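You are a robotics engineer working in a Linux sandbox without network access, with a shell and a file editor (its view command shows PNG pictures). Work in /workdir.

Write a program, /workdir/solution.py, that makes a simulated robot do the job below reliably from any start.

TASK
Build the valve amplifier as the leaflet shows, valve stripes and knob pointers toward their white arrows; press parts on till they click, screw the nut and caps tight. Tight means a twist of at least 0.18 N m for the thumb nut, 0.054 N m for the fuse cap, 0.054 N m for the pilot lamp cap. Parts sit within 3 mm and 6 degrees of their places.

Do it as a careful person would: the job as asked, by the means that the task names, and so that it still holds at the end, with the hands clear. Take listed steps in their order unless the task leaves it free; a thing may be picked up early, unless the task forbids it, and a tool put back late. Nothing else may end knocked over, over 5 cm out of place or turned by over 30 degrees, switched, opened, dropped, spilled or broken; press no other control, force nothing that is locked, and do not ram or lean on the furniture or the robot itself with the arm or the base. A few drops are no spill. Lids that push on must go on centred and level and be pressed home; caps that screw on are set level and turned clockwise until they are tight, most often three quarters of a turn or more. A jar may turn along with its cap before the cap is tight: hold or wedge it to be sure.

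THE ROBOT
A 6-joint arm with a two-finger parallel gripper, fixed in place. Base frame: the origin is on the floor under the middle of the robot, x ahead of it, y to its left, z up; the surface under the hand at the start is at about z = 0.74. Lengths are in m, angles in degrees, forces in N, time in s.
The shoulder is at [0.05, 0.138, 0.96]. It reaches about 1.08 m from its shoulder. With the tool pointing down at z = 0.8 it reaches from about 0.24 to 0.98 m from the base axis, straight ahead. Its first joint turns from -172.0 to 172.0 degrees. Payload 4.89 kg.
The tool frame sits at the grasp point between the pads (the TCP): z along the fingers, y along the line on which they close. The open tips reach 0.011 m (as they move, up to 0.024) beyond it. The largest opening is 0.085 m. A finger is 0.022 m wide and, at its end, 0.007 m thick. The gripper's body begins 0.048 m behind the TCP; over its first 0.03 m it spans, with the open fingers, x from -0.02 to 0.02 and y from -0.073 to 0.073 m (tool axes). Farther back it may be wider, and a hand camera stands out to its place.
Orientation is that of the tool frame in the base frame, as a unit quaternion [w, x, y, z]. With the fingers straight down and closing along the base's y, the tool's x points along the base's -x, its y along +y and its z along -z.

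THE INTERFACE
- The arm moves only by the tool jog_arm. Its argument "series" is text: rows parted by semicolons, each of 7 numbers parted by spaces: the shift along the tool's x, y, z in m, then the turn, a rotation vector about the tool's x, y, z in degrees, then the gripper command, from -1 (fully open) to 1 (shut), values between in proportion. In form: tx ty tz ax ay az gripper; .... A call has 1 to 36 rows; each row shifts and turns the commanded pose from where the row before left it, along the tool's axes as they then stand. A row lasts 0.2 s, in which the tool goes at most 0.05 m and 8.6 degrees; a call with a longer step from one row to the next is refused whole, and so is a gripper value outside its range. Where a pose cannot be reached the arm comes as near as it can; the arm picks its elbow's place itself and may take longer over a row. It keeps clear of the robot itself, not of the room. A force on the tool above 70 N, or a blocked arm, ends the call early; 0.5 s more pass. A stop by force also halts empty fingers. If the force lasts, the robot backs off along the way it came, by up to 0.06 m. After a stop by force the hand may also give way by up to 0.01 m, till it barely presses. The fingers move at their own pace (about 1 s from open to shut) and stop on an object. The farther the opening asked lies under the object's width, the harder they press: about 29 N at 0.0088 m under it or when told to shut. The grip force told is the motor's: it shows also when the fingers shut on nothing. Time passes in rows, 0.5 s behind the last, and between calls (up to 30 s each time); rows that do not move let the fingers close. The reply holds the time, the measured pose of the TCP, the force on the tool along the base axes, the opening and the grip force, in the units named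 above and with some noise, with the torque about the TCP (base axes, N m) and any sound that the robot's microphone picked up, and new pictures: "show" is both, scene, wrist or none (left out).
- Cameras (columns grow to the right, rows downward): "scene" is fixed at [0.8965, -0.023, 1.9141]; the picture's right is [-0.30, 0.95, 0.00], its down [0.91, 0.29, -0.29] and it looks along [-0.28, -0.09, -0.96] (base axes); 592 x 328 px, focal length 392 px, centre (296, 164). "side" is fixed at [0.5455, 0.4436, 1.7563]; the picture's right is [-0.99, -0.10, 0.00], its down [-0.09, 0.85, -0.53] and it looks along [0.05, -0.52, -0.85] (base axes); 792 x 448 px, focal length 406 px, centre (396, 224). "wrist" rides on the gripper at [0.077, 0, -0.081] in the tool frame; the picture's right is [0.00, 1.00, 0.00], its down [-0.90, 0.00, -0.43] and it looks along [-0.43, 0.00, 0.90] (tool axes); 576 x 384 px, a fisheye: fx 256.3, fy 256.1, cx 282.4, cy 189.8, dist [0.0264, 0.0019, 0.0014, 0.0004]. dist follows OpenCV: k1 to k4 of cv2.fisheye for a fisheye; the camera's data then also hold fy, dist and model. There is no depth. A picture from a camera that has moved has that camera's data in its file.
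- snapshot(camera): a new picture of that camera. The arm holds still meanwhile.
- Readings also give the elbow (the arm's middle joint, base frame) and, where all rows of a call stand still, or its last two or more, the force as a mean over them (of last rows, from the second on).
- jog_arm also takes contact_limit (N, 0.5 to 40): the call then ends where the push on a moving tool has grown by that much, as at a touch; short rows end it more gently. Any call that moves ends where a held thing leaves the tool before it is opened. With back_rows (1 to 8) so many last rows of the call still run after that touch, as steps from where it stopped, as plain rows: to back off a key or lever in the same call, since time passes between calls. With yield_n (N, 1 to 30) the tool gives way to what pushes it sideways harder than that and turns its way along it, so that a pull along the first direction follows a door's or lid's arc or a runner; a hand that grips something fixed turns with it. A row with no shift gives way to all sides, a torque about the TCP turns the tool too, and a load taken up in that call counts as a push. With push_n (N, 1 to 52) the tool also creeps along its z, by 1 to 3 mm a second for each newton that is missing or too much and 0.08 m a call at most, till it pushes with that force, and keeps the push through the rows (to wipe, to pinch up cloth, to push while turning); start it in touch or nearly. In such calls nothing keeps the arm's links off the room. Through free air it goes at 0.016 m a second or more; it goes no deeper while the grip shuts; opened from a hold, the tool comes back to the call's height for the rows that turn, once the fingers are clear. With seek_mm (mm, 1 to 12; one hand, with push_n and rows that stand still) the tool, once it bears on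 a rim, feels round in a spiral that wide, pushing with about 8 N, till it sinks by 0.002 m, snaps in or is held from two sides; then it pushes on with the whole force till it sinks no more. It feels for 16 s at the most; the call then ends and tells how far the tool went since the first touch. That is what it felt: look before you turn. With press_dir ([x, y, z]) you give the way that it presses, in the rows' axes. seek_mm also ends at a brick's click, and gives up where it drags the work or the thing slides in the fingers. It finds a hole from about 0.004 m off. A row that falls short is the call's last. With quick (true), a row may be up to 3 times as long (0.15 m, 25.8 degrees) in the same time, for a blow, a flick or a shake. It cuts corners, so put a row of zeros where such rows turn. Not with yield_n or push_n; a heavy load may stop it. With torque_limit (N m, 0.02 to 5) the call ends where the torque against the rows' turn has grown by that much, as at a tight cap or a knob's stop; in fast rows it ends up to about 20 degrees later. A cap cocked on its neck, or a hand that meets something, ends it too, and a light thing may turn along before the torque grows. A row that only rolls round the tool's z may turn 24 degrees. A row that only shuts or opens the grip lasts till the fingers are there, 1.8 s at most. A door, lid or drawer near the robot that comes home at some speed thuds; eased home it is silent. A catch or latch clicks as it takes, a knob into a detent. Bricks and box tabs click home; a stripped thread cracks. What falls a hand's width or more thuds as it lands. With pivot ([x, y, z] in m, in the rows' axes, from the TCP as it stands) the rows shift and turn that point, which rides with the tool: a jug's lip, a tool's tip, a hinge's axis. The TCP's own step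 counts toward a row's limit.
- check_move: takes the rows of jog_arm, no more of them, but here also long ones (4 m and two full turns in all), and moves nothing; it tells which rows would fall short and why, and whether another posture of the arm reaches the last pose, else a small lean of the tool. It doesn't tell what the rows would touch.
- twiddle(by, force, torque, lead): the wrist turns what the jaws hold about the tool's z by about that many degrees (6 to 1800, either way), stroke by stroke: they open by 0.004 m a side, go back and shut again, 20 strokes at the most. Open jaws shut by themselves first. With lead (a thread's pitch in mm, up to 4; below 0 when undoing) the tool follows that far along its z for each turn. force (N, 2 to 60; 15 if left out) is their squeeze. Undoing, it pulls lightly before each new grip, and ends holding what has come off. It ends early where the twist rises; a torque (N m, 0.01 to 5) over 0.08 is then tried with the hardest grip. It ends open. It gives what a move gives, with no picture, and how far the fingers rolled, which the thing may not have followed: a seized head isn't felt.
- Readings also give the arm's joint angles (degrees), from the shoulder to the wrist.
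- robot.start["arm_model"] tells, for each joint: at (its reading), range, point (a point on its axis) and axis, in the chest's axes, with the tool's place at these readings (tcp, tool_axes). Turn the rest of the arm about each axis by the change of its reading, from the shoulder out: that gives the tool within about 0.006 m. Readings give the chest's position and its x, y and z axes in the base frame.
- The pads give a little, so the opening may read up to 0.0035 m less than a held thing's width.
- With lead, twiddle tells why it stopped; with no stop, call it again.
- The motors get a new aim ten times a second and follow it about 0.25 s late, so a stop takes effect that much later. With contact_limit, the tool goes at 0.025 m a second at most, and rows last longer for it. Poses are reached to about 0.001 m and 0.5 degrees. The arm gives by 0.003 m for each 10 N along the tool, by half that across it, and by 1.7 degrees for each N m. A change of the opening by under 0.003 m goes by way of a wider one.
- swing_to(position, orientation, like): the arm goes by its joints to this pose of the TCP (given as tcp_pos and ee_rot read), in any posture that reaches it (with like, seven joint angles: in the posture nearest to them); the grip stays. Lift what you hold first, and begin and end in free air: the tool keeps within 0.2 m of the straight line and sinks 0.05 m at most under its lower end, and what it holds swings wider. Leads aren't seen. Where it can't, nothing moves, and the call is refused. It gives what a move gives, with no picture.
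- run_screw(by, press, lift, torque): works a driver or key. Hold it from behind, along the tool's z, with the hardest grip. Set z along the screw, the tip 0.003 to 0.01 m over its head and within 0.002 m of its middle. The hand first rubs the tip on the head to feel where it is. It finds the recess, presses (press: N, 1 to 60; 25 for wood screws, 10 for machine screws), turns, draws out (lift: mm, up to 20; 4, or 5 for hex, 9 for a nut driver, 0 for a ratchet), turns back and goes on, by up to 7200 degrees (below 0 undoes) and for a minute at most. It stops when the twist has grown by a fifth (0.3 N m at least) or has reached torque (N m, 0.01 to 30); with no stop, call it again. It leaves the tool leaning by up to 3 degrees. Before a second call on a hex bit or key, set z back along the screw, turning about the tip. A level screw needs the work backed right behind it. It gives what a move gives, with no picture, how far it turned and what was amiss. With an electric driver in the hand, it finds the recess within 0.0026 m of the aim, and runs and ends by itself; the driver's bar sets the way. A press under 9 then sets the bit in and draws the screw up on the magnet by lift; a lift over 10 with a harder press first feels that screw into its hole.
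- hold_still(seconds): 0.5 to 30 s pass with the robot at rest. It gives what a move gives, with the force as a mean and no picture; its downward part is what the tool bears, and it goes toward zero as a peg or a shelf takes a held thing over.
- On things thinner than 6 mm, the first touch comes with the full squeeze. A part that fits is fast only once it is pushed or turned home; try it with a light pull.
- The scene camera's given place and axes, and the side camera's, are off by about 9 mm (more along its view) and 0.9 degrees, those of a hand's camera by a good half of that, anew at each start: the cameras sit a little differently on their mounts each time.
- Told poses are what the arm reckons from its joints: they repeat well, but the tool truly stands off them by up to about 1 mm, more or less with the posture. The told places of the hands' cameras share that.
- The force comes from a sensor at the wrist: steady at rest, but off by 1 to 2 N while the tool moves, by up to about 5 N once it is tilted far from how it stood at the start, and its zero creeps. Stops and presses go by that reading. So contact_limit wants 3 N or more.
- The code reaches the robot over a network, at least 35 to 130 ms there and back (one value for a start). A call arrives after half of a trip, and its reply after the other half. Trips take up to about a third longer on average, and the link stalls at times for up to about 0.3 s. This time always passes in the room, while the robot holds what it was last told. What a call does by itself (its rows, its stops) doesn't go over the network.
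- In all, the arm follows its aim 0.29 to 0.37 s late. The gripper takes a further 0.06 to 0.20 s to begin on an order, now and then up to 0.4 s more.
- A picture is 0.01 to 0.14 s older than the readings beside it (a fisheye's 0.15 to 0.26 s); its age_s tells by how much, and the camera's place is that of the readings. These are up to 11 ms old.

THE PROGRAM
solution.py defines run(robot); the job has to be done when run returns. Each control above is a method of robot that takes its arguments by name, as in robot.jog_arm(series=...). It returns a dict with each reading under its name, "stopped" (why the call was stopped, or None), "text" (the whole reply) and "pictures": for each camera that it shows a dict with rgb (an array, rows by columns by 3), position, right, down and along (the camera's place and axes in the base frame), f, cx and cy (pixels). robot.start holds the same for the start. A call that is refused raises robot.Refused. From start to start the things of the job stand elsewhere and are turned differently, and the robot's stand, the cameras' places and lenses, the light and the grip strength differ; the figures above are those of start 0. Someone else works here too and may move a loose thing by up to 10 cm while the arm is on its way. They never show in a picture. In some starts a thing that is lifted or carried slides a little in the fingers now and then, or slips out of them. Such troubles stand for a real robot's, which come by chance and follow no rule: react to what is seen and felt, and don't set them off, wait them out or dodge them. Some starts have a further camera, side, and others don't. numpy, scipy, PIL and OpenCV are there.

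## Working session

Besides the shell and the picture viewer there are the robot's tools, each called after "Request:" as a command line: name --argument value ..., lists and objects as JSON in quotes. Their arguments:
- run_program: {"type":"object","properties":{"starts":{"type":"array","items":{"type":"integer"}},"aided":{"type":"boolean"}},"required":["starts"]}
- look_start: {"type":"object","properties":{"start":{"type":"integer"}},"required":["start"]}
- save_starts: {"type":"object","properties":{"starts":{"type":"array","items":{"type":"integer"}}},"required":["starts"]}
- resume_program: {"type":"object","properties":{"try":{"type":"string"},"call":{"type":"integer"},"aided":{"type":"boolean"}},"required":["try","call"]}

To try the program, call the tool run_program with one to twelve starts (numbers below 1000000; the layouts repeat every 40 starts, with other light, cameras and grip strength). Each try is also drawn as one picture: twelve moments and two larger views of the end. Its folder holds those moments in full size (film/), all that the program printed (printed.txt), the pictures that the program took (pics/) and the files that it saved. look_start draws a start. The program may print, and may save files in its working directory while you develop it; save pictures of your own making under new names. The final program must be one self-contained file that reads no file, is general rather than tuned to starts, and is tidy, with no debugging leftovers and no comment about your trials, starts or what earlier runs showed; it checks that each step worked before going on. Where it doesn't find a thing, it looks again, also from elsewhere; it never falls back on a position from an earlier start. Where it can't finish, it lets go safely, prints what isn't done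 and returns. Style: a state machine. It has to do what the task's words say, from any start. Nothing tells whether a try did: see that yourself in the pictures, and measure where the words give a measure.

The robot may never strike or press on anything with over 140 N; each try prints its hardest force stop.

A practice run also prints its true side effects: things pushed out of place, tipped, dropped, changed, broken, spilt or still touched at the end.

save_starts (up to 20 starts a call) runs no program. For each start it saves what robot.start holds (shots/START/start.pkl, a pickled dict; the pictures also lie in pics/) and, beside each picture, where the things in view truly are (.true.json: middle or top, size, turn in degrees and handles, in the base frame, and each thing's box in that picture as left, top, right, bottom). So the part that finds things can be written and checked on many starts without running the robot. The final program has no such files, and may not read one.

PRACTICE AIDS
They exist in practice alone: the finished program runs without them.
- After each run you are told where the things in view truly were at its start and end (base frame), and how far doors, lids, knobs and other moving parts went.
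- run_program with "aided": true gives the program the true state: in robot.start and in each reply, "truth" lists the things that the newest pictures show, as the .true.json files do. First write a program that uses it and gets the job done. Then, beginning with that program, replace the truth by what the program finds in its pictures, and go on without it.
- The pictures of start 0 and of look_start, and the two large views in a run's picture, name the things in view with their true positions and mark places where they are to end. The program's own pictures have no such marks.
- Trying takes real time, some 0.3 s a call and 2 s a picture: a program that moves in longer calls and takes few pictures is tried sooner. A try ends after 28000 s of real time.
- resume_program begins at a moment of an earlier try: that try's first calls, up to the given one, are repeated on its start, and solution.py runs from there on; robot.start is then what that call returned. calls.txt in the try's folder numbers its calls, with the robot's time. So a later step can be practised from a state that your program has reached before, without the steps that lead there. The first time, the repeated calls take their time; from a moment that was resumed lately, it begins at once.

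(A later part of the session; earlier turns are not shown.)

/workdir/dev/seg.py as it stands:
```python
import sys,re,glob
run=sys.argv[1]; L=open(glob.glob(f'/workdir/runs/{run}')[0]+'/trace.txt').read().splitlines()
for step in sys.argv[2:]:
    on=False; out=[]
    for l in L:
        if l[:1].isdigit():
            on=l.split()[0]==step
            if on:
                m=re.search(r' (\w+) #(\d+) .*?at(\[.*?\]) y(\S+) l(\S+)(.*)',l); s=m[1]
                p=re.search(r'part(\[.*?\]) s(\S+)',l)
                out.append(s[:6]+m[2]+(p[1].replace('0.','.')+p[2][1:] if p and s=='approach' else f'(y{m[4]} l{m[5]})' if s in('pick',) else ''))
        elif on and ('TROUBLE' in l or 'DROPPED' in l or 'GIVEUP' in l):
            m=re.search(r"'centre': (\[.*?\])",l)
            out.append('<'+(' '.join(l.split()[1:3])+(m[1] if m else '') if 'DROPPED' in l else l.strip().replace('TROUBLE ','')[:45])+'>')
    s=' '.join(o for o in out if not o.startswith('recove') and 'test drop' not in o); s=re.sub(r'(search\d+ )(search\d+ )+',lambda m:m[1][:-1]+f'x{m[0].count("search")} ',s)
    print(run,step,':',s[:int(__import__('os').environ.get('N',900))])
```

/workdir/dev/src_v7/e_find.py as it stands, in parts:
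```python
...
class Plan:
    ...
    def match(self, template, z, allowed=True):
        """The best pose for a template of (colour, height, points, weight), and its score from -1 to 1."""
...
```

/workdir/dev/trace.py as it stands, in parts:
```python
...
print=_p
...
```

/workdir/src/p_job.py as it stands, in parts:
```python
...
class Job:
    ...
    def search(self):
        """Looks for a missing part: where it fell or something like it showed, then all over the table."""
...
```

Request:
run_program --starts '[41,66,44,52]' --aided true

```text
start 41: the program ran to its end; ended at 1365 s after 552 calls; force stops 0; side effects: none; picture: runs/044_start41/film.png
truly, at the start (base frame, m): amplifier chassis middle [0.721, 0.012, 0.793], turned 170.0 degrees; ring transformer middle [0.787, -0.233, 0.755], turned -99.0 degrees; clamping washer middle [0.665, 0.357, 0.773], turned -108.0 degrees; rectifier valve middle [0.685, 0.418, 0.802], turned -88.0 degrees; power valve middle [0.73, 0.336, 0.794], turned -123.0 degrees; power valve middle [0.749, 0.397, 0.794], turned -78.0 degrees; small valve middle [0.69, 0.215, 0.783], turned -133.0 degrees; small valve middle [0.625, 0.235, 0.783], turned -98.0 degrees; valve shield middle [0.956, -0.534, 0.772], turned -173.0 degrees; valve shield middle [0.66, -0.36, 0.772], turned 108.0 degrees; can capacitor middle [0.704, -0.451, 0.765], turned 61.0 degrees; can capacitor middle [0.757, -0.533, 0.765], turned 45.0 degrees; red knob middle [0.635, -0.205, 0.75], turned 62.0 degrees; cream knob middle [0.886, -0.177, 0.75], turned 104.0 degrees; cream knob middle [0.803, -0.33, 0.75], turned -19.0 degrees; black knob middle [0.709, -0.221, 0.75], turned -28.0 degrees
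truly, at the end (base frame, m): amplifier chassis middle [0.72, 0.012, 0.793], turned 170.0 degrees; ring transformer middle [0.824, -0.065, 0.812], turned -174.0 degrees; clamping washer middle [0.823, -0.065, 0.828], turned -105.0 degrees; fuse middle [0.645, 0.296, 0.768], turned -108.0 degrees; rectifier valve middle [0.685, 0.418, 0.802], turned -88.0 degrees; power valve middle [0.73, 0.336, 0.794], turned -123.0 degrees; power valve middle [0.749, 0.397, 0.794], turned -78.0 degrees; small valve middle [0.598, 0.036, 0.822], turned 170.0 degrees; small valve middle [0.665, 0.024, 0.821], turned 170.0 degrees; valve shield middle [0.598, 0.036, 0.829], turned -98.0 degrees; valve shield middle [0.665, 0.024, 0.829], turned -175.0 degrees; can capacitor middle [0.788, 0.004, 0.821], turned 46.0 degrees; can capacitor middle [0.728, 0.013, 0.821], turned 87.0 degrees; red knob middle [0.786, 0.069, 0.81], turned 171.0 degrees; cream knob middle [0.668, 0.091, 0.81], turned 170.0 degrees; cream knob middle [0.727, 0.08, 0.81], turned 173.0 degrees
5tran:sw40 ok, 8lamp:sw-28 ok, 9fuse:sw18 ok, 10red :sw18 ok, 11crea:sw28 ok, 12crea:sw28 ok, 15capa:sw-40 ok, 18shie:sw-28 ok, 19shie:sw-28 ok
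left 0 []

start 66: the program ran to its end; ended at 1136 s after 474 calls; force stops 0; side effects: none; picture: runs/044_start66/film.png
truly, at the start (base frame, m): amplifier chassis middle [0.732, -0.055, 0.793], turned -90.0 degrees; ring transformer middle [0.642, -0.464, 0.755], turned 157.0 degrees; clamping washer middle [0.598, 0.312, 0.773], turned -112.0 degrees; rectifier valve middle [0.622, 0.371, 0.802], turned -92.0 degrees; power valve middle [0.661, 0.286, 0.794], turned -127.0 degrees; power valve middle [0.685, 0.345, 0.794], turned -82.0 degrees; small valve middle [0.612, 0.167, 0.783], turned -137.0 degrees; small valve middle [0.55, 0.193, 0.783], turned -102.0 degrees; valve shield middle [0.66, -0.377, 0.772], turned 150.0 degrees; valve shield middle [0.725, -0.485, 0.772], turned 117.0 degrees; can capacitor middle [0.566, -0.113, 0.765], turned -149.0 degrees; can capacitor middle [0.809, -0.544, 0.765], turned 166.0 degrees; red knob middle [0.667, -0.293, 0.75], turned 5.0 degrees; cream knob middle [0.487, -0.478, 0.75], turned -85.0 degrees; cream knob middle [0.77, -0.297, 0.75], turned 147.0 degrees; black knob middle [0.565, -0.343, 0.75], turned 22.0 degrees
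truly, at the end (base frame, m): amplifier chassis middle [0.732, -0.055, 0.793], turned -91.0 degrees; ring transformer middle [0.791, 0.06, 0.812], turned 112.0 degrees; clamping washer middle [0.791, 0.059, 0.828], turned -73.0 degrees; fuse middle [0.574, 0.252, 0.768], turned -112.0 degrees; rectifier valve middle [0.622, 0.371, 0.802], turned -92.0 degrees; power valve middle [0.661, 0.286, 0.794], turned -127.0 degrees; power valve middle [0.685, 0.345, 0.794], turned -82.0 degrees; small valve middle [0.728, -0.178, 0.822], turned -85.0 degrees; small valve middle [0.729, -0.11, 0.821], turned -92.0 degrees; valve shield middle [0.729, -0.111, 0.829], turned -167.0 degrees; valve shield middle [0.728, -0.179, 0.829], turned 28.0 degrees; can capacitor middle [0.728, 0.013, 0.821], turned -45.0 degrees; can capacitor middle [0.73, -0.047, 0.821], turned 163.0 degrees; red knob middle [0.664, 0.001, 0.81], turned -90.0 degrees; cream knob middle [0.664, -0.059, 0.81], turned -91.0 degrees; cream knob middle [0.663, -0.119, 0.81], turned -90.0 degrees
7thum:sw-28 ok, 12crea:sw-28 ok, 15capa:sw40 ok, 18shie:sw-18 ok, 19shie:sw40 ok
left 0 []

start 44: the program ran to its end; ended at 999 s after 449 calls; force stops 0; side effects: none; picture: runs/044_start44/film.png
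truly, at the start (base frame, m): amplifier chassis middle [0.57, -0.395, 0.793], turned -138.0 degrees; ring transformer middle [0.321, -0.255, 0.755], turned 88.0 degrees; clamping washer middle [0.688, -0.002, 0.773], turned -120.0 degrees; rectifier valve middle [0.72, 0.054, 0.802], turned -100.0 degrees; power valve middle [0.747, -0.036, 0.794], turned -135.0 degrees; power valve middle [0.779, 0.02, 0.794], turned -90.0 degrees; small valve middle [0.684, -0.147, 0.783], turned -145.0 degrees; small valve middle [0.625, -0.113, 0.783], turned -110.0 degrees; valve shield middle [0.356, -0.566, 0.772], turned 43.0 degrees; valve shield middle [0.231, -0.574, 0.772], turned 104.0 degrees; can capacitor middle [0.476, -0.612, 0.765], turned -104.0 degrees; can capacitor middle [0.265, -0.381, 0.765], turned 5.0 degrees; red knob middle [0.278, -0.463, 0.75], turned 59.0 degrees; cream knob middle [0.447, -0.73, 0.75], turned -85.0 degrees; cream knob middle [0.372, -0.796, 0.75], turned 4.0 degrees; black knob middle [0.427, -0.534, 0.75], turned -71.0 degrees
truly, at the end (base frame, m): amplifier chassis middle [0.57, -0.395, 0.793], turned -138.0 degrees; ring transformer middle [0.694, -0.36, 0.812], turned 86.0 degrees; clamping washer middle [0.694, -0.361, 0.828], turned -154.0 degrees; fuse middle [0.656, -0.058, 0.768], turned -120.0 degrees; rectifier valve middle [0.72, 0.054, 0.802], turned -100.0 degrees; power valve middle [0.747, -0.036, 0.794], turned -135.0 degrees; power valve middle [0.779, 0.02, 0.794], turned -90.0 degrees; small valve middle [0.476, -0.476, 0.821], turned -138.0 degrees; small valve middle [0.527, -0.43, 0.821], turned -138.0 degrees; valve shield middle [0.476, -0.476, 0.829], turned 43.0 degrees; valve shield middle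 [0.527, -0.43, 0.829], turned 134.0 degrees; can capacitor middle [0.575, -0.388, 0.821], turned -119.0 degrees; can capacitor middle [0.618, -0.346, 0.821], turned 120.0 degrees; red knob middle [0.566, -0.307, 0.81], turned -137.0 degrees; cream knob middle [0.521, -0.347, 0.81], turned -138.0 degrees; cream knob middle [0.214, -0.534, 0.752], turned 29.0 degrees
5tran:sw18 ok, 8lamp:sw18 ok, 10red :sw28 ok, 12crea:sw-18 FAIL, 14capa:sw40 ok, 18shie:sw-18 ok, 19shie:sw-40 ok
left 0 []

start 52: the program ran to its end; ended at 1336 s after 532 calls; force stops 0; side effects: none; picture: runs/044_start52/film.png
truly, at the start (base frame, m): amplifier chassis middle [0.568, -0.181, 0.793], turned 158.0 degrees; ring transformer middle [0.916, -0.452, 0.755], turned 151.0 degrees; clamping washer middle [0.673, 0.185, 0.773], turned -118.0 degrees; rectifier valve middle [0.703, 0.242, 0.802], turned -98.0 degrees; power valve middle [0.733, 0.153, 0.794], turned -133.0 degrees; power valve middle [0.763, 0.21, 0.794], turned -88.0 degrees; small valve middle [0.673, 0.04, 0.783], turned -143.0 degrees; small valve middle [0.613, 0.072, 0.783], turned -108.0 degrees; valve shield middle [0.766, -0.525, 0.772], turned -46.0 degrees; valve shield middle [0.704, -0.436, 0.772], turned 93.0 degrees; can capacitor middle [0.553, -0.576, 0.765], turned -156.0 degrees; can capacitor middle [0.588, -0.385, 0.765], turned -50.0 degrees; red knob middle [0.621, -0.623, 0.75], turned 3.0 degrees; cream knob middle [0.629, -0.518, 0.75], turned -110.0 degrees; cream knob middle [0.536, -0.655, 0.75], turned 123.0 degrees; black knob middle [0.649, -0.421, 0.75], turned 139.0 degrees
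truly, at the end (base frame, m): amplifier chassis middle [0.567, -0.181, 0.793], turned 158.0 degrees; ring transformer middle [0.654, -0.277, 0.812], turned 113.0 degrees; clamping washer middle [0.653, -0.277, 0.828], turned -120.0 degrees; fuse middle [0.643, 0.129, 0.768], turned -118.0 degrees; rectifier valve middle [0.703, 0.242, 0.802], turned -98.0 degrees; power valve middle [0.733, 0.153, 0.794], turned -133.0 degrees; power valve middle [0.763, 0.21, 0.794], turned -88.0 degrees; small valve middle [0.453, -0.133, 0.821], turned 159.0 degrees; small valve middle [0.516, -0.158, 0.822], turned 152.0 degrees; valve shield middle [0.453, -0.133, 0.829], turned 93.0 degrees; valve shield middle [0.516, -0.158, 0.829], turned 142.0 degrees; can capacitor middle [0.576, -0.182, 0.821], turned -173.0 degrees; can capacitor middle [0.632, -0.202, 0.821], turned -143.0 degrees; red knob middle [0.644, -0.138, 0.81], turned 158.0 degrees; cream knob middle [0.588, -0.116, 0.81], turned 158.0 degrees; cream knob middle [0.532, -0.094, 0.81], turned 159.0 degrees
5tran:sw-40 ok, 7thum:sw40 ok, 8lamp:sw-28 ok, 9fuse:sw28 ok, 14capa:sw28 ok, 15capa:sw28 ok, 18shie:sw40 ok, 19shie:sw-40 ok
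left 0 []
```

```bash
cd /workdir && python3 - <<'E'
import glob,re,collections
C=collections.Counter(); W=collections.Counter(); N=collections.Counter(); ex=[]
for d in sorted(sum((glob.glob(f'runs/{r}_*') for r in ('028','029','030','031','032','040','041')),[])):
    try: L=open(d+'/trace.txt').read().splitlines()
    except: continue
    cur=None
    for l in L:
        m=re.match(r'(\d+) (.*?) (\w+) #(\d+)',l)
        if m:
            cur=m[2]; st=m[3]; seen=False
            if st=='insert': N[cur]+=1
            if st=='withdraw': W[cur]+=1
        elif 'seek' in l and not seen:
            seen=True; C[cur]+=1
            if cur=='shield': ex.append((d[5:],re.search(r'h(-?[\d.]+)',l)[1]))
for k in N: print(k,N[k],'seek',C[k],'withdraw',W[k])
print(ex)
E
N=1500 python3 dev/seg.py 044_start44 12; for s in 66:19 52:18 52:19; do awk -v k=${s#*:} '/^[0-9]/{on=($1==k)} on' runs/044_start${s%:*}/trace.txt | grep 'heard\|withdraw\|insert\|seek' | cut -c1-135 | head -12; echo; done
```

```text
transformer 55 seek 2 withdraw 0
washer 55 seek 6 withdraw 0
thumb nut 55 seek 1 withdraw 0
bulb 55 seek 0 withdraw 0
fuse 56 seek 2 withdraw 1
lamp cap 55 seek 9 withdraw 0
fuse cap 54 seek 0 withdraw 0
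red knob 55 seek 0 withdraw 1
cream knob 107 seek 0 withdraw 0
black knob 53 seek 3 withdraw 0
capacitor 105 seek 3 withdraw 0
rectifier valve 52 seek 3 withdraw 2
power valve 103 seek 0 withdraw 0
small valve 103 seek 0 withdraw 2
shield 107 seek 12 withdraw 6
[('028_start65', '-0.1'), ('030_start49', '0.1'), ('032_start76', '-0.3'), ('040_start40', '0.1'), ('041_start85', '0.0'), ('041_start86', '0.2'), ('041_start91', '57.7'), ('041_start91', '57.4'), ('041_start91', '57.9'), ('041_start91', '57.4'), ('041_start91', '57.0'), ('041_start91', '56.9')]
044_start44 12 : approa167[.373 -.794 .740].55 pick169(y-51 l0) <12crea:sw-18 'centre':[0]> aim176 <the part has slipped out of the fingers> search178 approa180[.224 -.650 .754].47 pick182(y-167 l-45) set_do188 <the arm did not get there (None)> set_do189 <the arm did not get there (None)> set_do190 <the arm did not get there (None)> set_do191 <the arm did not get there (None)> set_do192 <the arm did not get there (None)> set_do193 <the arm did not get there (None)> set_do194 <the arm did not get there (None)> set_do195 <the arm did not get there (None)> set_do196 <the arm did not get there (None)> set_do197 <the arm did not get there (None)> finish198 <GIVEUP>
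19 shield insert #424 t1004 r767 at[0.736 -0.168 0.939] y56 l8 w39.9 h75.9 held[-3.1 0.5 -68.2]
      #429 jog F[1.2 1.1 -0.3] w39.9 h42.8 row 4: touch heard=pop
      #430 jog seek F[2.2 1.9 -0.6] w39.9 h30.7 row 3: it sank and bears again, or is held from two sides touch=[0.0023, 0.0031, -0.007
      #432 jog seek F[2.2 1.5 0.6] w39.9 h22.0 row 3: it sank and bears again, or is held from two sides touch=[0.0021, 0.0045, -0.0068
19 shield withdraw #433 t1025 r790 at[0.742 -0.160 0.884] y57 l7 w39.9 h20.6 held[-3.1 0.5 -68.2]
19 shield insert #438 t1039 r800 at[0.740 -0.183 0.930] y-18 l24 w39.9 h76.6 held[10.0 -0.1 -57.8]
      #440 jog F[0.4 1.4 -0.2] w39.9 h65.6 row 4: touch heard=snap
      #442 jog seek F[0.7 0.7 -0.1] w39.9 h61.0 row 3: it sank and bears again, or is held from two sides touch=[-0.0073, -0.0019, -0.0
      #444 jog seek F[2.3 0.2 -1.2] w39.9 h14.3 row 3: it sank and bears again, or is held from two sides touch=[-0.0128, 0.0065, -0.04
19 shield withdraw #445 t1067 r835 at[0.721 -0.178 0.868] y-18 l17 w39.9 h13.1 held[10.0 -0.1 -57.8]
19 shield insert #465 t1116 r868 at[0.728 -0.179 0.935] y-33 l-0 w39.9 h76.5 held[-0.4 -0.2 -62.2]
      #469 jog F[1.4 -1.3 -1.0] w39.9 h-0.2 row 17: touch heard=snap

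18 shield insert #424 t1063 r784 at[0.524 -0.170 0.942] y-54 l6 w39.2 h76.3 held[-6.0 -0.4 -70.4]
      #426 jog F[-0.2 -0.8 -2.3] w38.8 h35.5 row 19: touch heard=pop
      #428 jog seek F[0.4 -2.3 -1.5] w38.8 h24.0 row 3: it sank and bears again, or is held from two sides touch=[0.002, -0.0046, -0.00
      #430 jog seek F[0.9 -3.1 -1.2] w38.8 h16.4 row 3: it sank and bears again, or is held from two sides touch=[0.0022, -0.0023, -0.0
18 shield withdraw #431 t1087 r814 at[0.530 -0.178 0.881] y-53 l5 w38.8 h15.0 held[-6.0 -0.4 -70.4]
18 shield insert #436 t1100 r824 at[0.524 -0.169 0.930] y-53 l22 w38.5 h76.0 held[9.7 -0.4 -58.8]
      #439 jog F[-0.5 -0.4 -0.2] w38.5 h66.1 row 3: touch heard=snap
      #441 jog seek F[-0.5 -1.3 -0.2] w38.8 h60.8 row 3: it sank and bears again, or is held from two sides touch=[-0.0046, 0.0045, -0.
      #443 jog seek F[-0.1 -1.4 -0.3] w38.8 h23.8 row 3: it sank and bears again, or is held from two sides touch=[-0.0078, 0.011, -0.0
18 shield withdraw #444 t1124 r852 at[0.511 -0.153 0.878] y-53 l20 w38.8 h23.7 held[9.7 -0.4 -58.8]
18 shield insert #462 t1172 r884 at[0.515 -0.159 0.934] y-53 l-0 w38.8 h75.3 held[0.1 0.0 -63.1]
      #467 jog F[0.1 -1.1 -0.9] w38.5 h-0.0 row 5: touch heard=snap

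19 shield insert #522 t1314 r972 at[0.452 -0.134 0.935] y-72 l0 w38.5 h76.3 held[0.8 -0.2 -62.8]
      #526 jog F[0.1 -1.1 -2.1] w38.5 h-0.2 row 35: touch heard=snap
```

```bash
cd /workdir && cp -r src dev/src_v8 && ls && wc -l src/*.py && cat build.sh
```

```text
__pycache__
base.py
build.sh
cal0.py
cal1.py
chassis_views.pkl
d0.npy
dev
geo.py
geo2.py
geo3.py
pics
runs
shots
solution.py
src
start0
t1.py
util.py
v
   107 src/a_base.py
   136 src/b_things.py
   134 src/c_view.py
   192 src/d_fit.py
   196 src/e_find.py
   103 src/k_kin.py
   306 src/l_world.py
    83 src/m_arm.py
   209 src/n_plan.py
   575 src/p_job.py
  2041 total
#!/bin/sh
cd /workdir; if [ "$1" = final ]; then cat src/*.py > solution.py; else cat src/*.py dev/trace.py > solution.py; fi; python3 -m py_compile solution.py
```

```bash
cd /workdir && cat src/m_arm.py src/n_plan.py
```

```text
class Arm:
    """Turns poses into rows for the robot. Every move starts from the pose last measured."""

    def __init__(self, robot):
        self.robot = robot
        self.reply = robot.start
        self.opening = FULL_OPENING
        self.clicked = False   # a part has been heard to click home, and not to come off again

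    @property
    def axes(self):
        w, x, y, z = self.reply["ee_rot"]
        return Rotation.from_quat([x, y, z, w]).as_matrix()

    @property
    def width(self):
        return self.reply["gripper_width"]

    @property
    def laden(self):
        """Whether something keeps the fingers from shutting as far as they were told."""
        return self.width > self.opening + 0.004

    @property
    def pose(self):
        joints, axes = self.reply["joint angles"], self.axes
        near = joints[0] - joints[-1]
        yaw = near + wrap(heading(axes[:, 1]) - 90.0 - near)
        lean, roll = np.degrees([np.arctan2(axes[2, 0], -axes[2, 2]), np.arcsin(axes[2, 1])])
        return Pose(np.array(self.reply["tcp_pos"], float), yaw, lean, roll)

    def call(self, control, **arguments):
        try:
            self.reply = getattr(self.robot, control)(**arguments)
        except self.robot.Refused as refusal:
            raise Trouble(f"the robot refused a call ({refusal})") from refusal
        heard = str(self.reply.get("heard"))
        self.clicked = "snap" in heard or self.clicked and "pop" not in heard
        if "left the tool" in (self.reply["stopped"] or ""):
            raise Trouble("the part has slipped out of the fingers")

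    def send(self, rows, **options):
        grip = float(np.clip(1 - 2 * self.opening / FULL_OPENING, -1, 1))
        series = ";".join(" ".join(f"{value:.6f}" for value in (*row, grip)) for row in rows)
        self.call("jog_arm", series=series, **options)

    def follow(self, poses, **options):
        """Goes through the poses, one to a row, and rests at the last. Tells whether it got there."""
        poses = [*poses, poses[-1]]
        at, axes = self.pose.at, self.axes
        for chunk in np.array_split(np.arange(len(poses)), -(-len(poses) // 36)):
            rows = []
            for pose in (poses[index] for index in chunk):
                turn = Rotation.from_matrix(axes.T @ pose.tool_axes).as_rotvec(degrees=True)
                rows.append([*(pose.at - at) @ axes, *turn])
                at, axes = pose.at, pose.tool_axes
            self.send(rows, **options)
            skew = Rotation.from_matrix(axes.T @ self.axes).magnitude()
            if self.reply["stopped"] or np.linalg.norm(self.pose.at - at) > 0.012 or skew > 0.06:
                return False
        return True

    def move(self, pose, step=0.045, **options):
        return self.follow(between(self.pose, pose, step), **options)

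    def settle(self, pose, **options):
        """Goes to a pose close by, and works off what the arm falls short of it."""
        for _ in range(3):
            if not self.move(pose, step=0.005, **options):
                return False
            if spacing(self.pose.at, pose.at) < 0.4 * MM and abs(self.pose.yaw - pose.yaw) < 0.5:
                break
        return True

    def grip(self, opening):
        self.opening = float(np.clip(opening, 0, FULL_OPENING))
        self.send([[0] * 6])

    def picture(self):
        self.send([[0] * 6] * 2, show="wrist")
        return self.reply["pictures"]["wrist"]


# ---------------------------------------------------------------- planning

STEEP = 50   # a squat part that is set down at a lesser lean comes upright


@dataclass(frozen=True)
class Grasp:
    pose: Pose
    opening: float
    direct: bool = True    # the part can go to its place in this grip
    tilt: float = 0.0      # the part's lean, as seen along the tool's y
    righted: float = 0.0   # the lean in which it can be set down again


def off_floor(tool, opening, floor):
    """The tool's pose, raised if need be so that the finger tips are no lower than the floor."""
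    corners = tool.to_world([(x * MM, 0, -tip_reach(opening)) for x in (-11, 11)])
    return tool.raised(max(floor - corners[:, 2].min(), 0))


def grip_pose(kind, foot, yaw, lean=0.0):
    """The tool's pose for gripping an upright part."""
    slant = np.sin(np.radians(lean))
    tips = max(kind.tips, min(kind.tips, 5) + 11 * abs(slant))
    ends = Pose(foot + UP * tips * MM - along(yaw) * 6 * MM * slant, yaw, lean)
    return replace(ends, at=ends.to_world(UP * tip_reach(kind.width * MM)))


def fallen_grip_pose(kind, point, yaw, lean):
    """The same for gripping a part that has fallen over, at this point."""
    pads = Pose(point, yaw, lean)
    return replace(pads, at=pads.to_world(UP * (tip_reach(kind.width * MM) - 0.008)))


def breadth(part, tool):
    """How wide a part may be between the pads of a tool in this pose."""
    kind, skew = part.kind, np.arcsin(min(abs(part.pose.axes[:, 2] @ tool.axes[:, 1]), 1))
    if not part.pose.lean:
        return kind.width * MM
    return min(2 * kind.radius * np.cos(skew) + kind.height * np.sin(skew),
               2 * kind.radius / np.cos(skew) + FINGER_WIDTH * np.tan(skew))


def holding(part_in_tool, part):
    """The tool's pose that brings a held part into the pose `part`; the held part's pose has x along the tool's."""
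    turned = Pose(np.zeros(3), part.yaw, part.lean - part_in_tool.lean, -part_in_tool.roll)
    return turned.shifted(part.at - turned.to_world(part_in_tool.at))


def placing_cost(world, step, tool):
    """How awkward it is to fit a step's part with the tool ending in this pose; infinite if it can't be done."""
    turns = (0.0, -100.0, -50.0, 50.0, 100.0) if step.fastening == "screw" else (0.0,)
    room = min(world.room(replace(tool, yaw=tool.yaw + turn), step.kind.width * MM + RELEASE, seat_point(world, step))
               for turn in turns)
    if room < 0.002 or posture(tool.raised(0.08)) is None:
        return np.inf
    x, y, _ = tool.to_local(world.chassis.to_world(ARROWS)).T
    arrows = np.sum((x > -0.11) & (x < np.where(np.abs(y) > 0.045, 0.05, -0.015)) & (np.abs(y) < 0.17))
    return 3 * ramp(room, 0.012, 0.002) + 3 * ramp(arrows, 4, 1) + 2 * ramp(abs(posture(tool).twist), 120, 170)


def free_grip(world, part, pose, now):
    """The grip in about this pose, with the opening that there is room for, and how awkward it is; or None."""
    floor = world.floor(part.point(0.5)) if part.pose.lean or part.place == "rack" else part.pose.at[2]
    pose = off_floor(pose, part.kind.width * MM, floor - MM)
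    joints = posture(pose)
    for play in (0.008, 0.004) if joints and posture(above(pose, part)) else ():
        opening = breadth(part, pose) + 2 * play
        room = world.room(off_floor(pose, opening, floor + 0.003), opening, part.pose.at)
        if opening < FULL_OPENING and room > 0.0015 and world.room(above(pose, part), opening) > 0.0015:
            pose = unwound(pose)
            cost = 4 * ramp(room, 0.012, 0.002) + (play < 0.008) + abs(pose.yaw - now.yaw) / 150
            if part.fallen:   # the furniture may hide it from the camera
                sight = np.linspace(part.point(0.5), above(pose, part).to_world(CAMERA_AT), 30)[2:]
                cost += 4 * ramp(world.furniture_gap(sight).min(), 0.012, 0.002)
            strain = ramp(abs(joints.twist), 140, 170) + 2 * ramp(joints.elbow, 28, 15)
            return Grasp(pose, opening, False), cost + strain
    return None


def standing_grips(world, part, step, now, leans):
    """Grips on an upright part, with their costs. Only an upright hand can take it straight to its place."""
    kind = part.kind
    for lean, yaw in itertools.product(leans, now.yaw + steps(177.5, 2.5 if max(leans) > 30 else 5.0)):
        if free := free_grip(world, part, grip_pose(kind, part.pose.at, yaw, lean), now):
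            grasp, cost = free
            placing = np.inf if lean or kind is not step.kind else 0.0
            if kind.mark and not placing and (part.contrast is not None or part.place == "rack"):
                turned = yaw + world.chassis.yaw + step.facing - part.pose.yaw
                placing = placing_cost(world, step, grip_pose(kind, seat_point(world, step), turned))
                cost += 3 * ramp(abs(along(yaw - part.pose.yaw)[1]), 0.7, 0.9)   # a mark beside a finger reads badly
            if kind.mark == "stripe":
                cost += 12 * ramp(abs(wrap(yaw + 180 - part.pose.yaw)), 15, 75)
            yield replace(grasp, direct=placing < np.inf), cost + min(placing, 20) + abs(lean) / 10 + (lean < 0)


def righting_grips(world, part, now):
    """Grips across a fallen part, in which the wrist can stand it up or, if it is on its head, lay it down."""
    kind, tilt = part.kind, part.pose.lean
    point, yaws = part.point(0.34 if tilt > 140 else 0.66), part.pose.yaw + steps(180.0 * (tilt == 180), 15.0)
    for lean, yaw, side in itertools.product((45, 50, 55, 60), yaws, (1, -1)):
        left = max(tilt - lean - (44 if side > 0 else 55), 0)
        if left > STEEP:
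            if tilt < 180:
                continue
            left = kind.tilts[0]
        if free := free_grip(world, part, fallen_grip_pose(kind, point, yaw + 90 * (1 - side), side * lean), now):
            yield replace(free[0], tilt=side * tilt, righted=side * left), free[1] + lean / 10 + left / 2


def rescue_grips(world, part, now, skews):
    """Grips that only take a fallen part to a better place. They may be askew to it, or beside its middle."""
    for lean, skew, side, shift in itertools.product(steps(45, 15), skews, (1, -1), (0, 1, -1)):
        yaw, tilt = part.pose.yaw + skew + 90 * (1 - side), side * part.pose.lean
        pose = fallen_grip_pose(part.kind, part.point(0.5) + along(yaw) * shift * 0.007, yaw, lean)
        if free := free_grip(world, part, pose, now):
            yield replace(free[0], tilt=tilt, righted=tilt), free[1] + abs(lean) / 10 + abs(skew) / 30 + abs(shift)


def plan_grasp(world, part, step, now, failed):
    """The best grip on a part: one that takes it toward its place if that can be had, else any that is free.

    Grips like the `failed` ones come last of their sort, and not at all once two of those are like them.
    """
    def best(grips):
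        rated = [(grasp, cost, sum(close(grasp.pose, other, 0.03, 25) for other in failed)) for grasp, cost in grips]
        return min(((cost + 15 * count, grasp) for grasp, cost, count in rated if count < 2),
                   key=lambda pair: pair[0], default=(0, None))[1]

    if part.pose.lean:
        endwise = (90, 75, -75, 60, -60) if part.kind.mark != "stripe" else ()   # not on a valve's pins
        choices = (righting_grips(world, part, now),
                   *(rescue_grips(world, part, now, skews) for skews in ((0,), (15, -15, 30, -30, 45, -45, *endwise))))
    else:
        choices = (standing_grips(world, part, step, now, leans)
                   for leans in ((0,), (12, -12, 22, -22), (32, -32, 38, -38), (43, -43, 46, -46, 50, 55)))
    return next(filter(None, map(best, choices)), None)


def in_the_way(world, part, step, now):
    """The loose parts that leave no room to grip this one, and can be gripped themselves."""
    others = [other for other in world.loose if other is not part]
    grasp = plan_grasp(world.without(*others), part, step, now, ())
    for other in sorted(others, key=lambda other: spacing(other.pose.at, part.pose.at)) if grasp else ():
        alone = world.without(*(rest for rest in others if rest is not other))
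        if not free_grip(alone, part, grasp.pose, now) and plan_grasp(world, other, step, now, ()):
            yield other


def above(grip, part):
    """Where the hand waits over a part, its tips clear of all that may stand round it."""
    return grip.at_height(max(part.posts[:, 3].max() + 0.012, TABLE + 0.078) + 0.024)


def drawn_in(pose, shift):
    """The pose shifted, and turned as far as need be to keep the last joint well within its range."""
    base = base_angle(pose.at + shift)
    return replace(pose.shifted(shift), yaw=float(np.clip(pose.yaw, base - 155.0, base + 155.0)))


def lifted(pose, height):
    """The pose raised toward a height, as far as the arm reaches; at the edge of its range, drawn in a little."""
    if posture(pose) is None:
        pose = drawn_in(pose, -0.006 * along(heading(pose.at)))
    while pose.at[2] < height - 1e-6 and posture(higher := pose.at_height(min(height, pose.at[2] + 0.01))):
        pose = higher
    return pose


def plan_route(world, start, goal, opening, load):
    """The corners of a free way from start to goal: up, across, and down; lower and shorter ways first."""
    home = along(np.clip((heading(start.at) + heading(goal.at)) / 2, -45, 15)) * 0.56
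    outset = start
    if world.room(lifted(start, 1.0), opening, load=load) < MM:   # it starts hard by a wall
        outset = drawn_in(start, 0.025 * unit((home - start.at) * [1, 1, 0]))
    low = max(start.at[2], goal.at[2])
    heights = [low, *(z for z in np.arange(0.88, 1.17, 0.04) if z > low + 0.015)]
    ways = sorted(itertools.product((0.0, 0.25, 0.6, 1.0), heights), key=lambda way: way[1] + 0.2 * way[0])
    for margin, (inward, height) in itertools.product((0.025, 0.008), ways):
        ends = [lifted(pose, height) for pose in (outset, goal)]
        turns = [drawn_in(pose.at_height(height), (home - pose.at) * [inward, inward, 0]) if inward else pose
                 for pose in ends]
        corners = [start, ends[0], *turns, ends[1], goal]
        tight = min(0.008, *(world.room(pose, opening, load=load) for pose in ends))
        if tight > 0 and all(world.room(pose, opening, load=load) >
                             np.clip(0.3 * min(spacing(pose.at, end.at) for end in ends), 0.7 * tight, margin)
                             for a, b in zip(corners[1:4], corners[2:5]) for pose in between(a, b, 0.015)):
            return corners
    return None


def vantage(world, point, side=0.0):
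    """A free pose from which the camera sees a point well, if there is one."""
    for back, height, swing in itertools.product((0.04, 0.14, 0.24, 0.34), (0.99, 1.07), (0.0, 30.0, -30.0)):
        yaw = heading(point) + side + swing
        slant = np.degrees(np.arctan2(back + 0.077, height + 0.081 - point[2]))
        pose = Pose(point - along(yaw) * back, yaw, min(0.0, 22.0 - slant)).at_height(height)
        if world.room(pose, FULL_OPENING) > 0.025 and posture(pose).elbow > 28:
            return pose
    return None


def search_points(world, hints):
    """Where to look for a part: at the hints, then over the table from the last one outward, but not past the rack."""
    table = world.table.to_world(grid(*(steps(half - 0.12, 0.2) for half in world.table_half), [0.0]))
    points = np.vstack([*hints, table[np.argsort(spacing(table, hints[-1]))]]) * [1, 1, 0] + UP * TABLE
    return points[world.in_work_area(points)]
```

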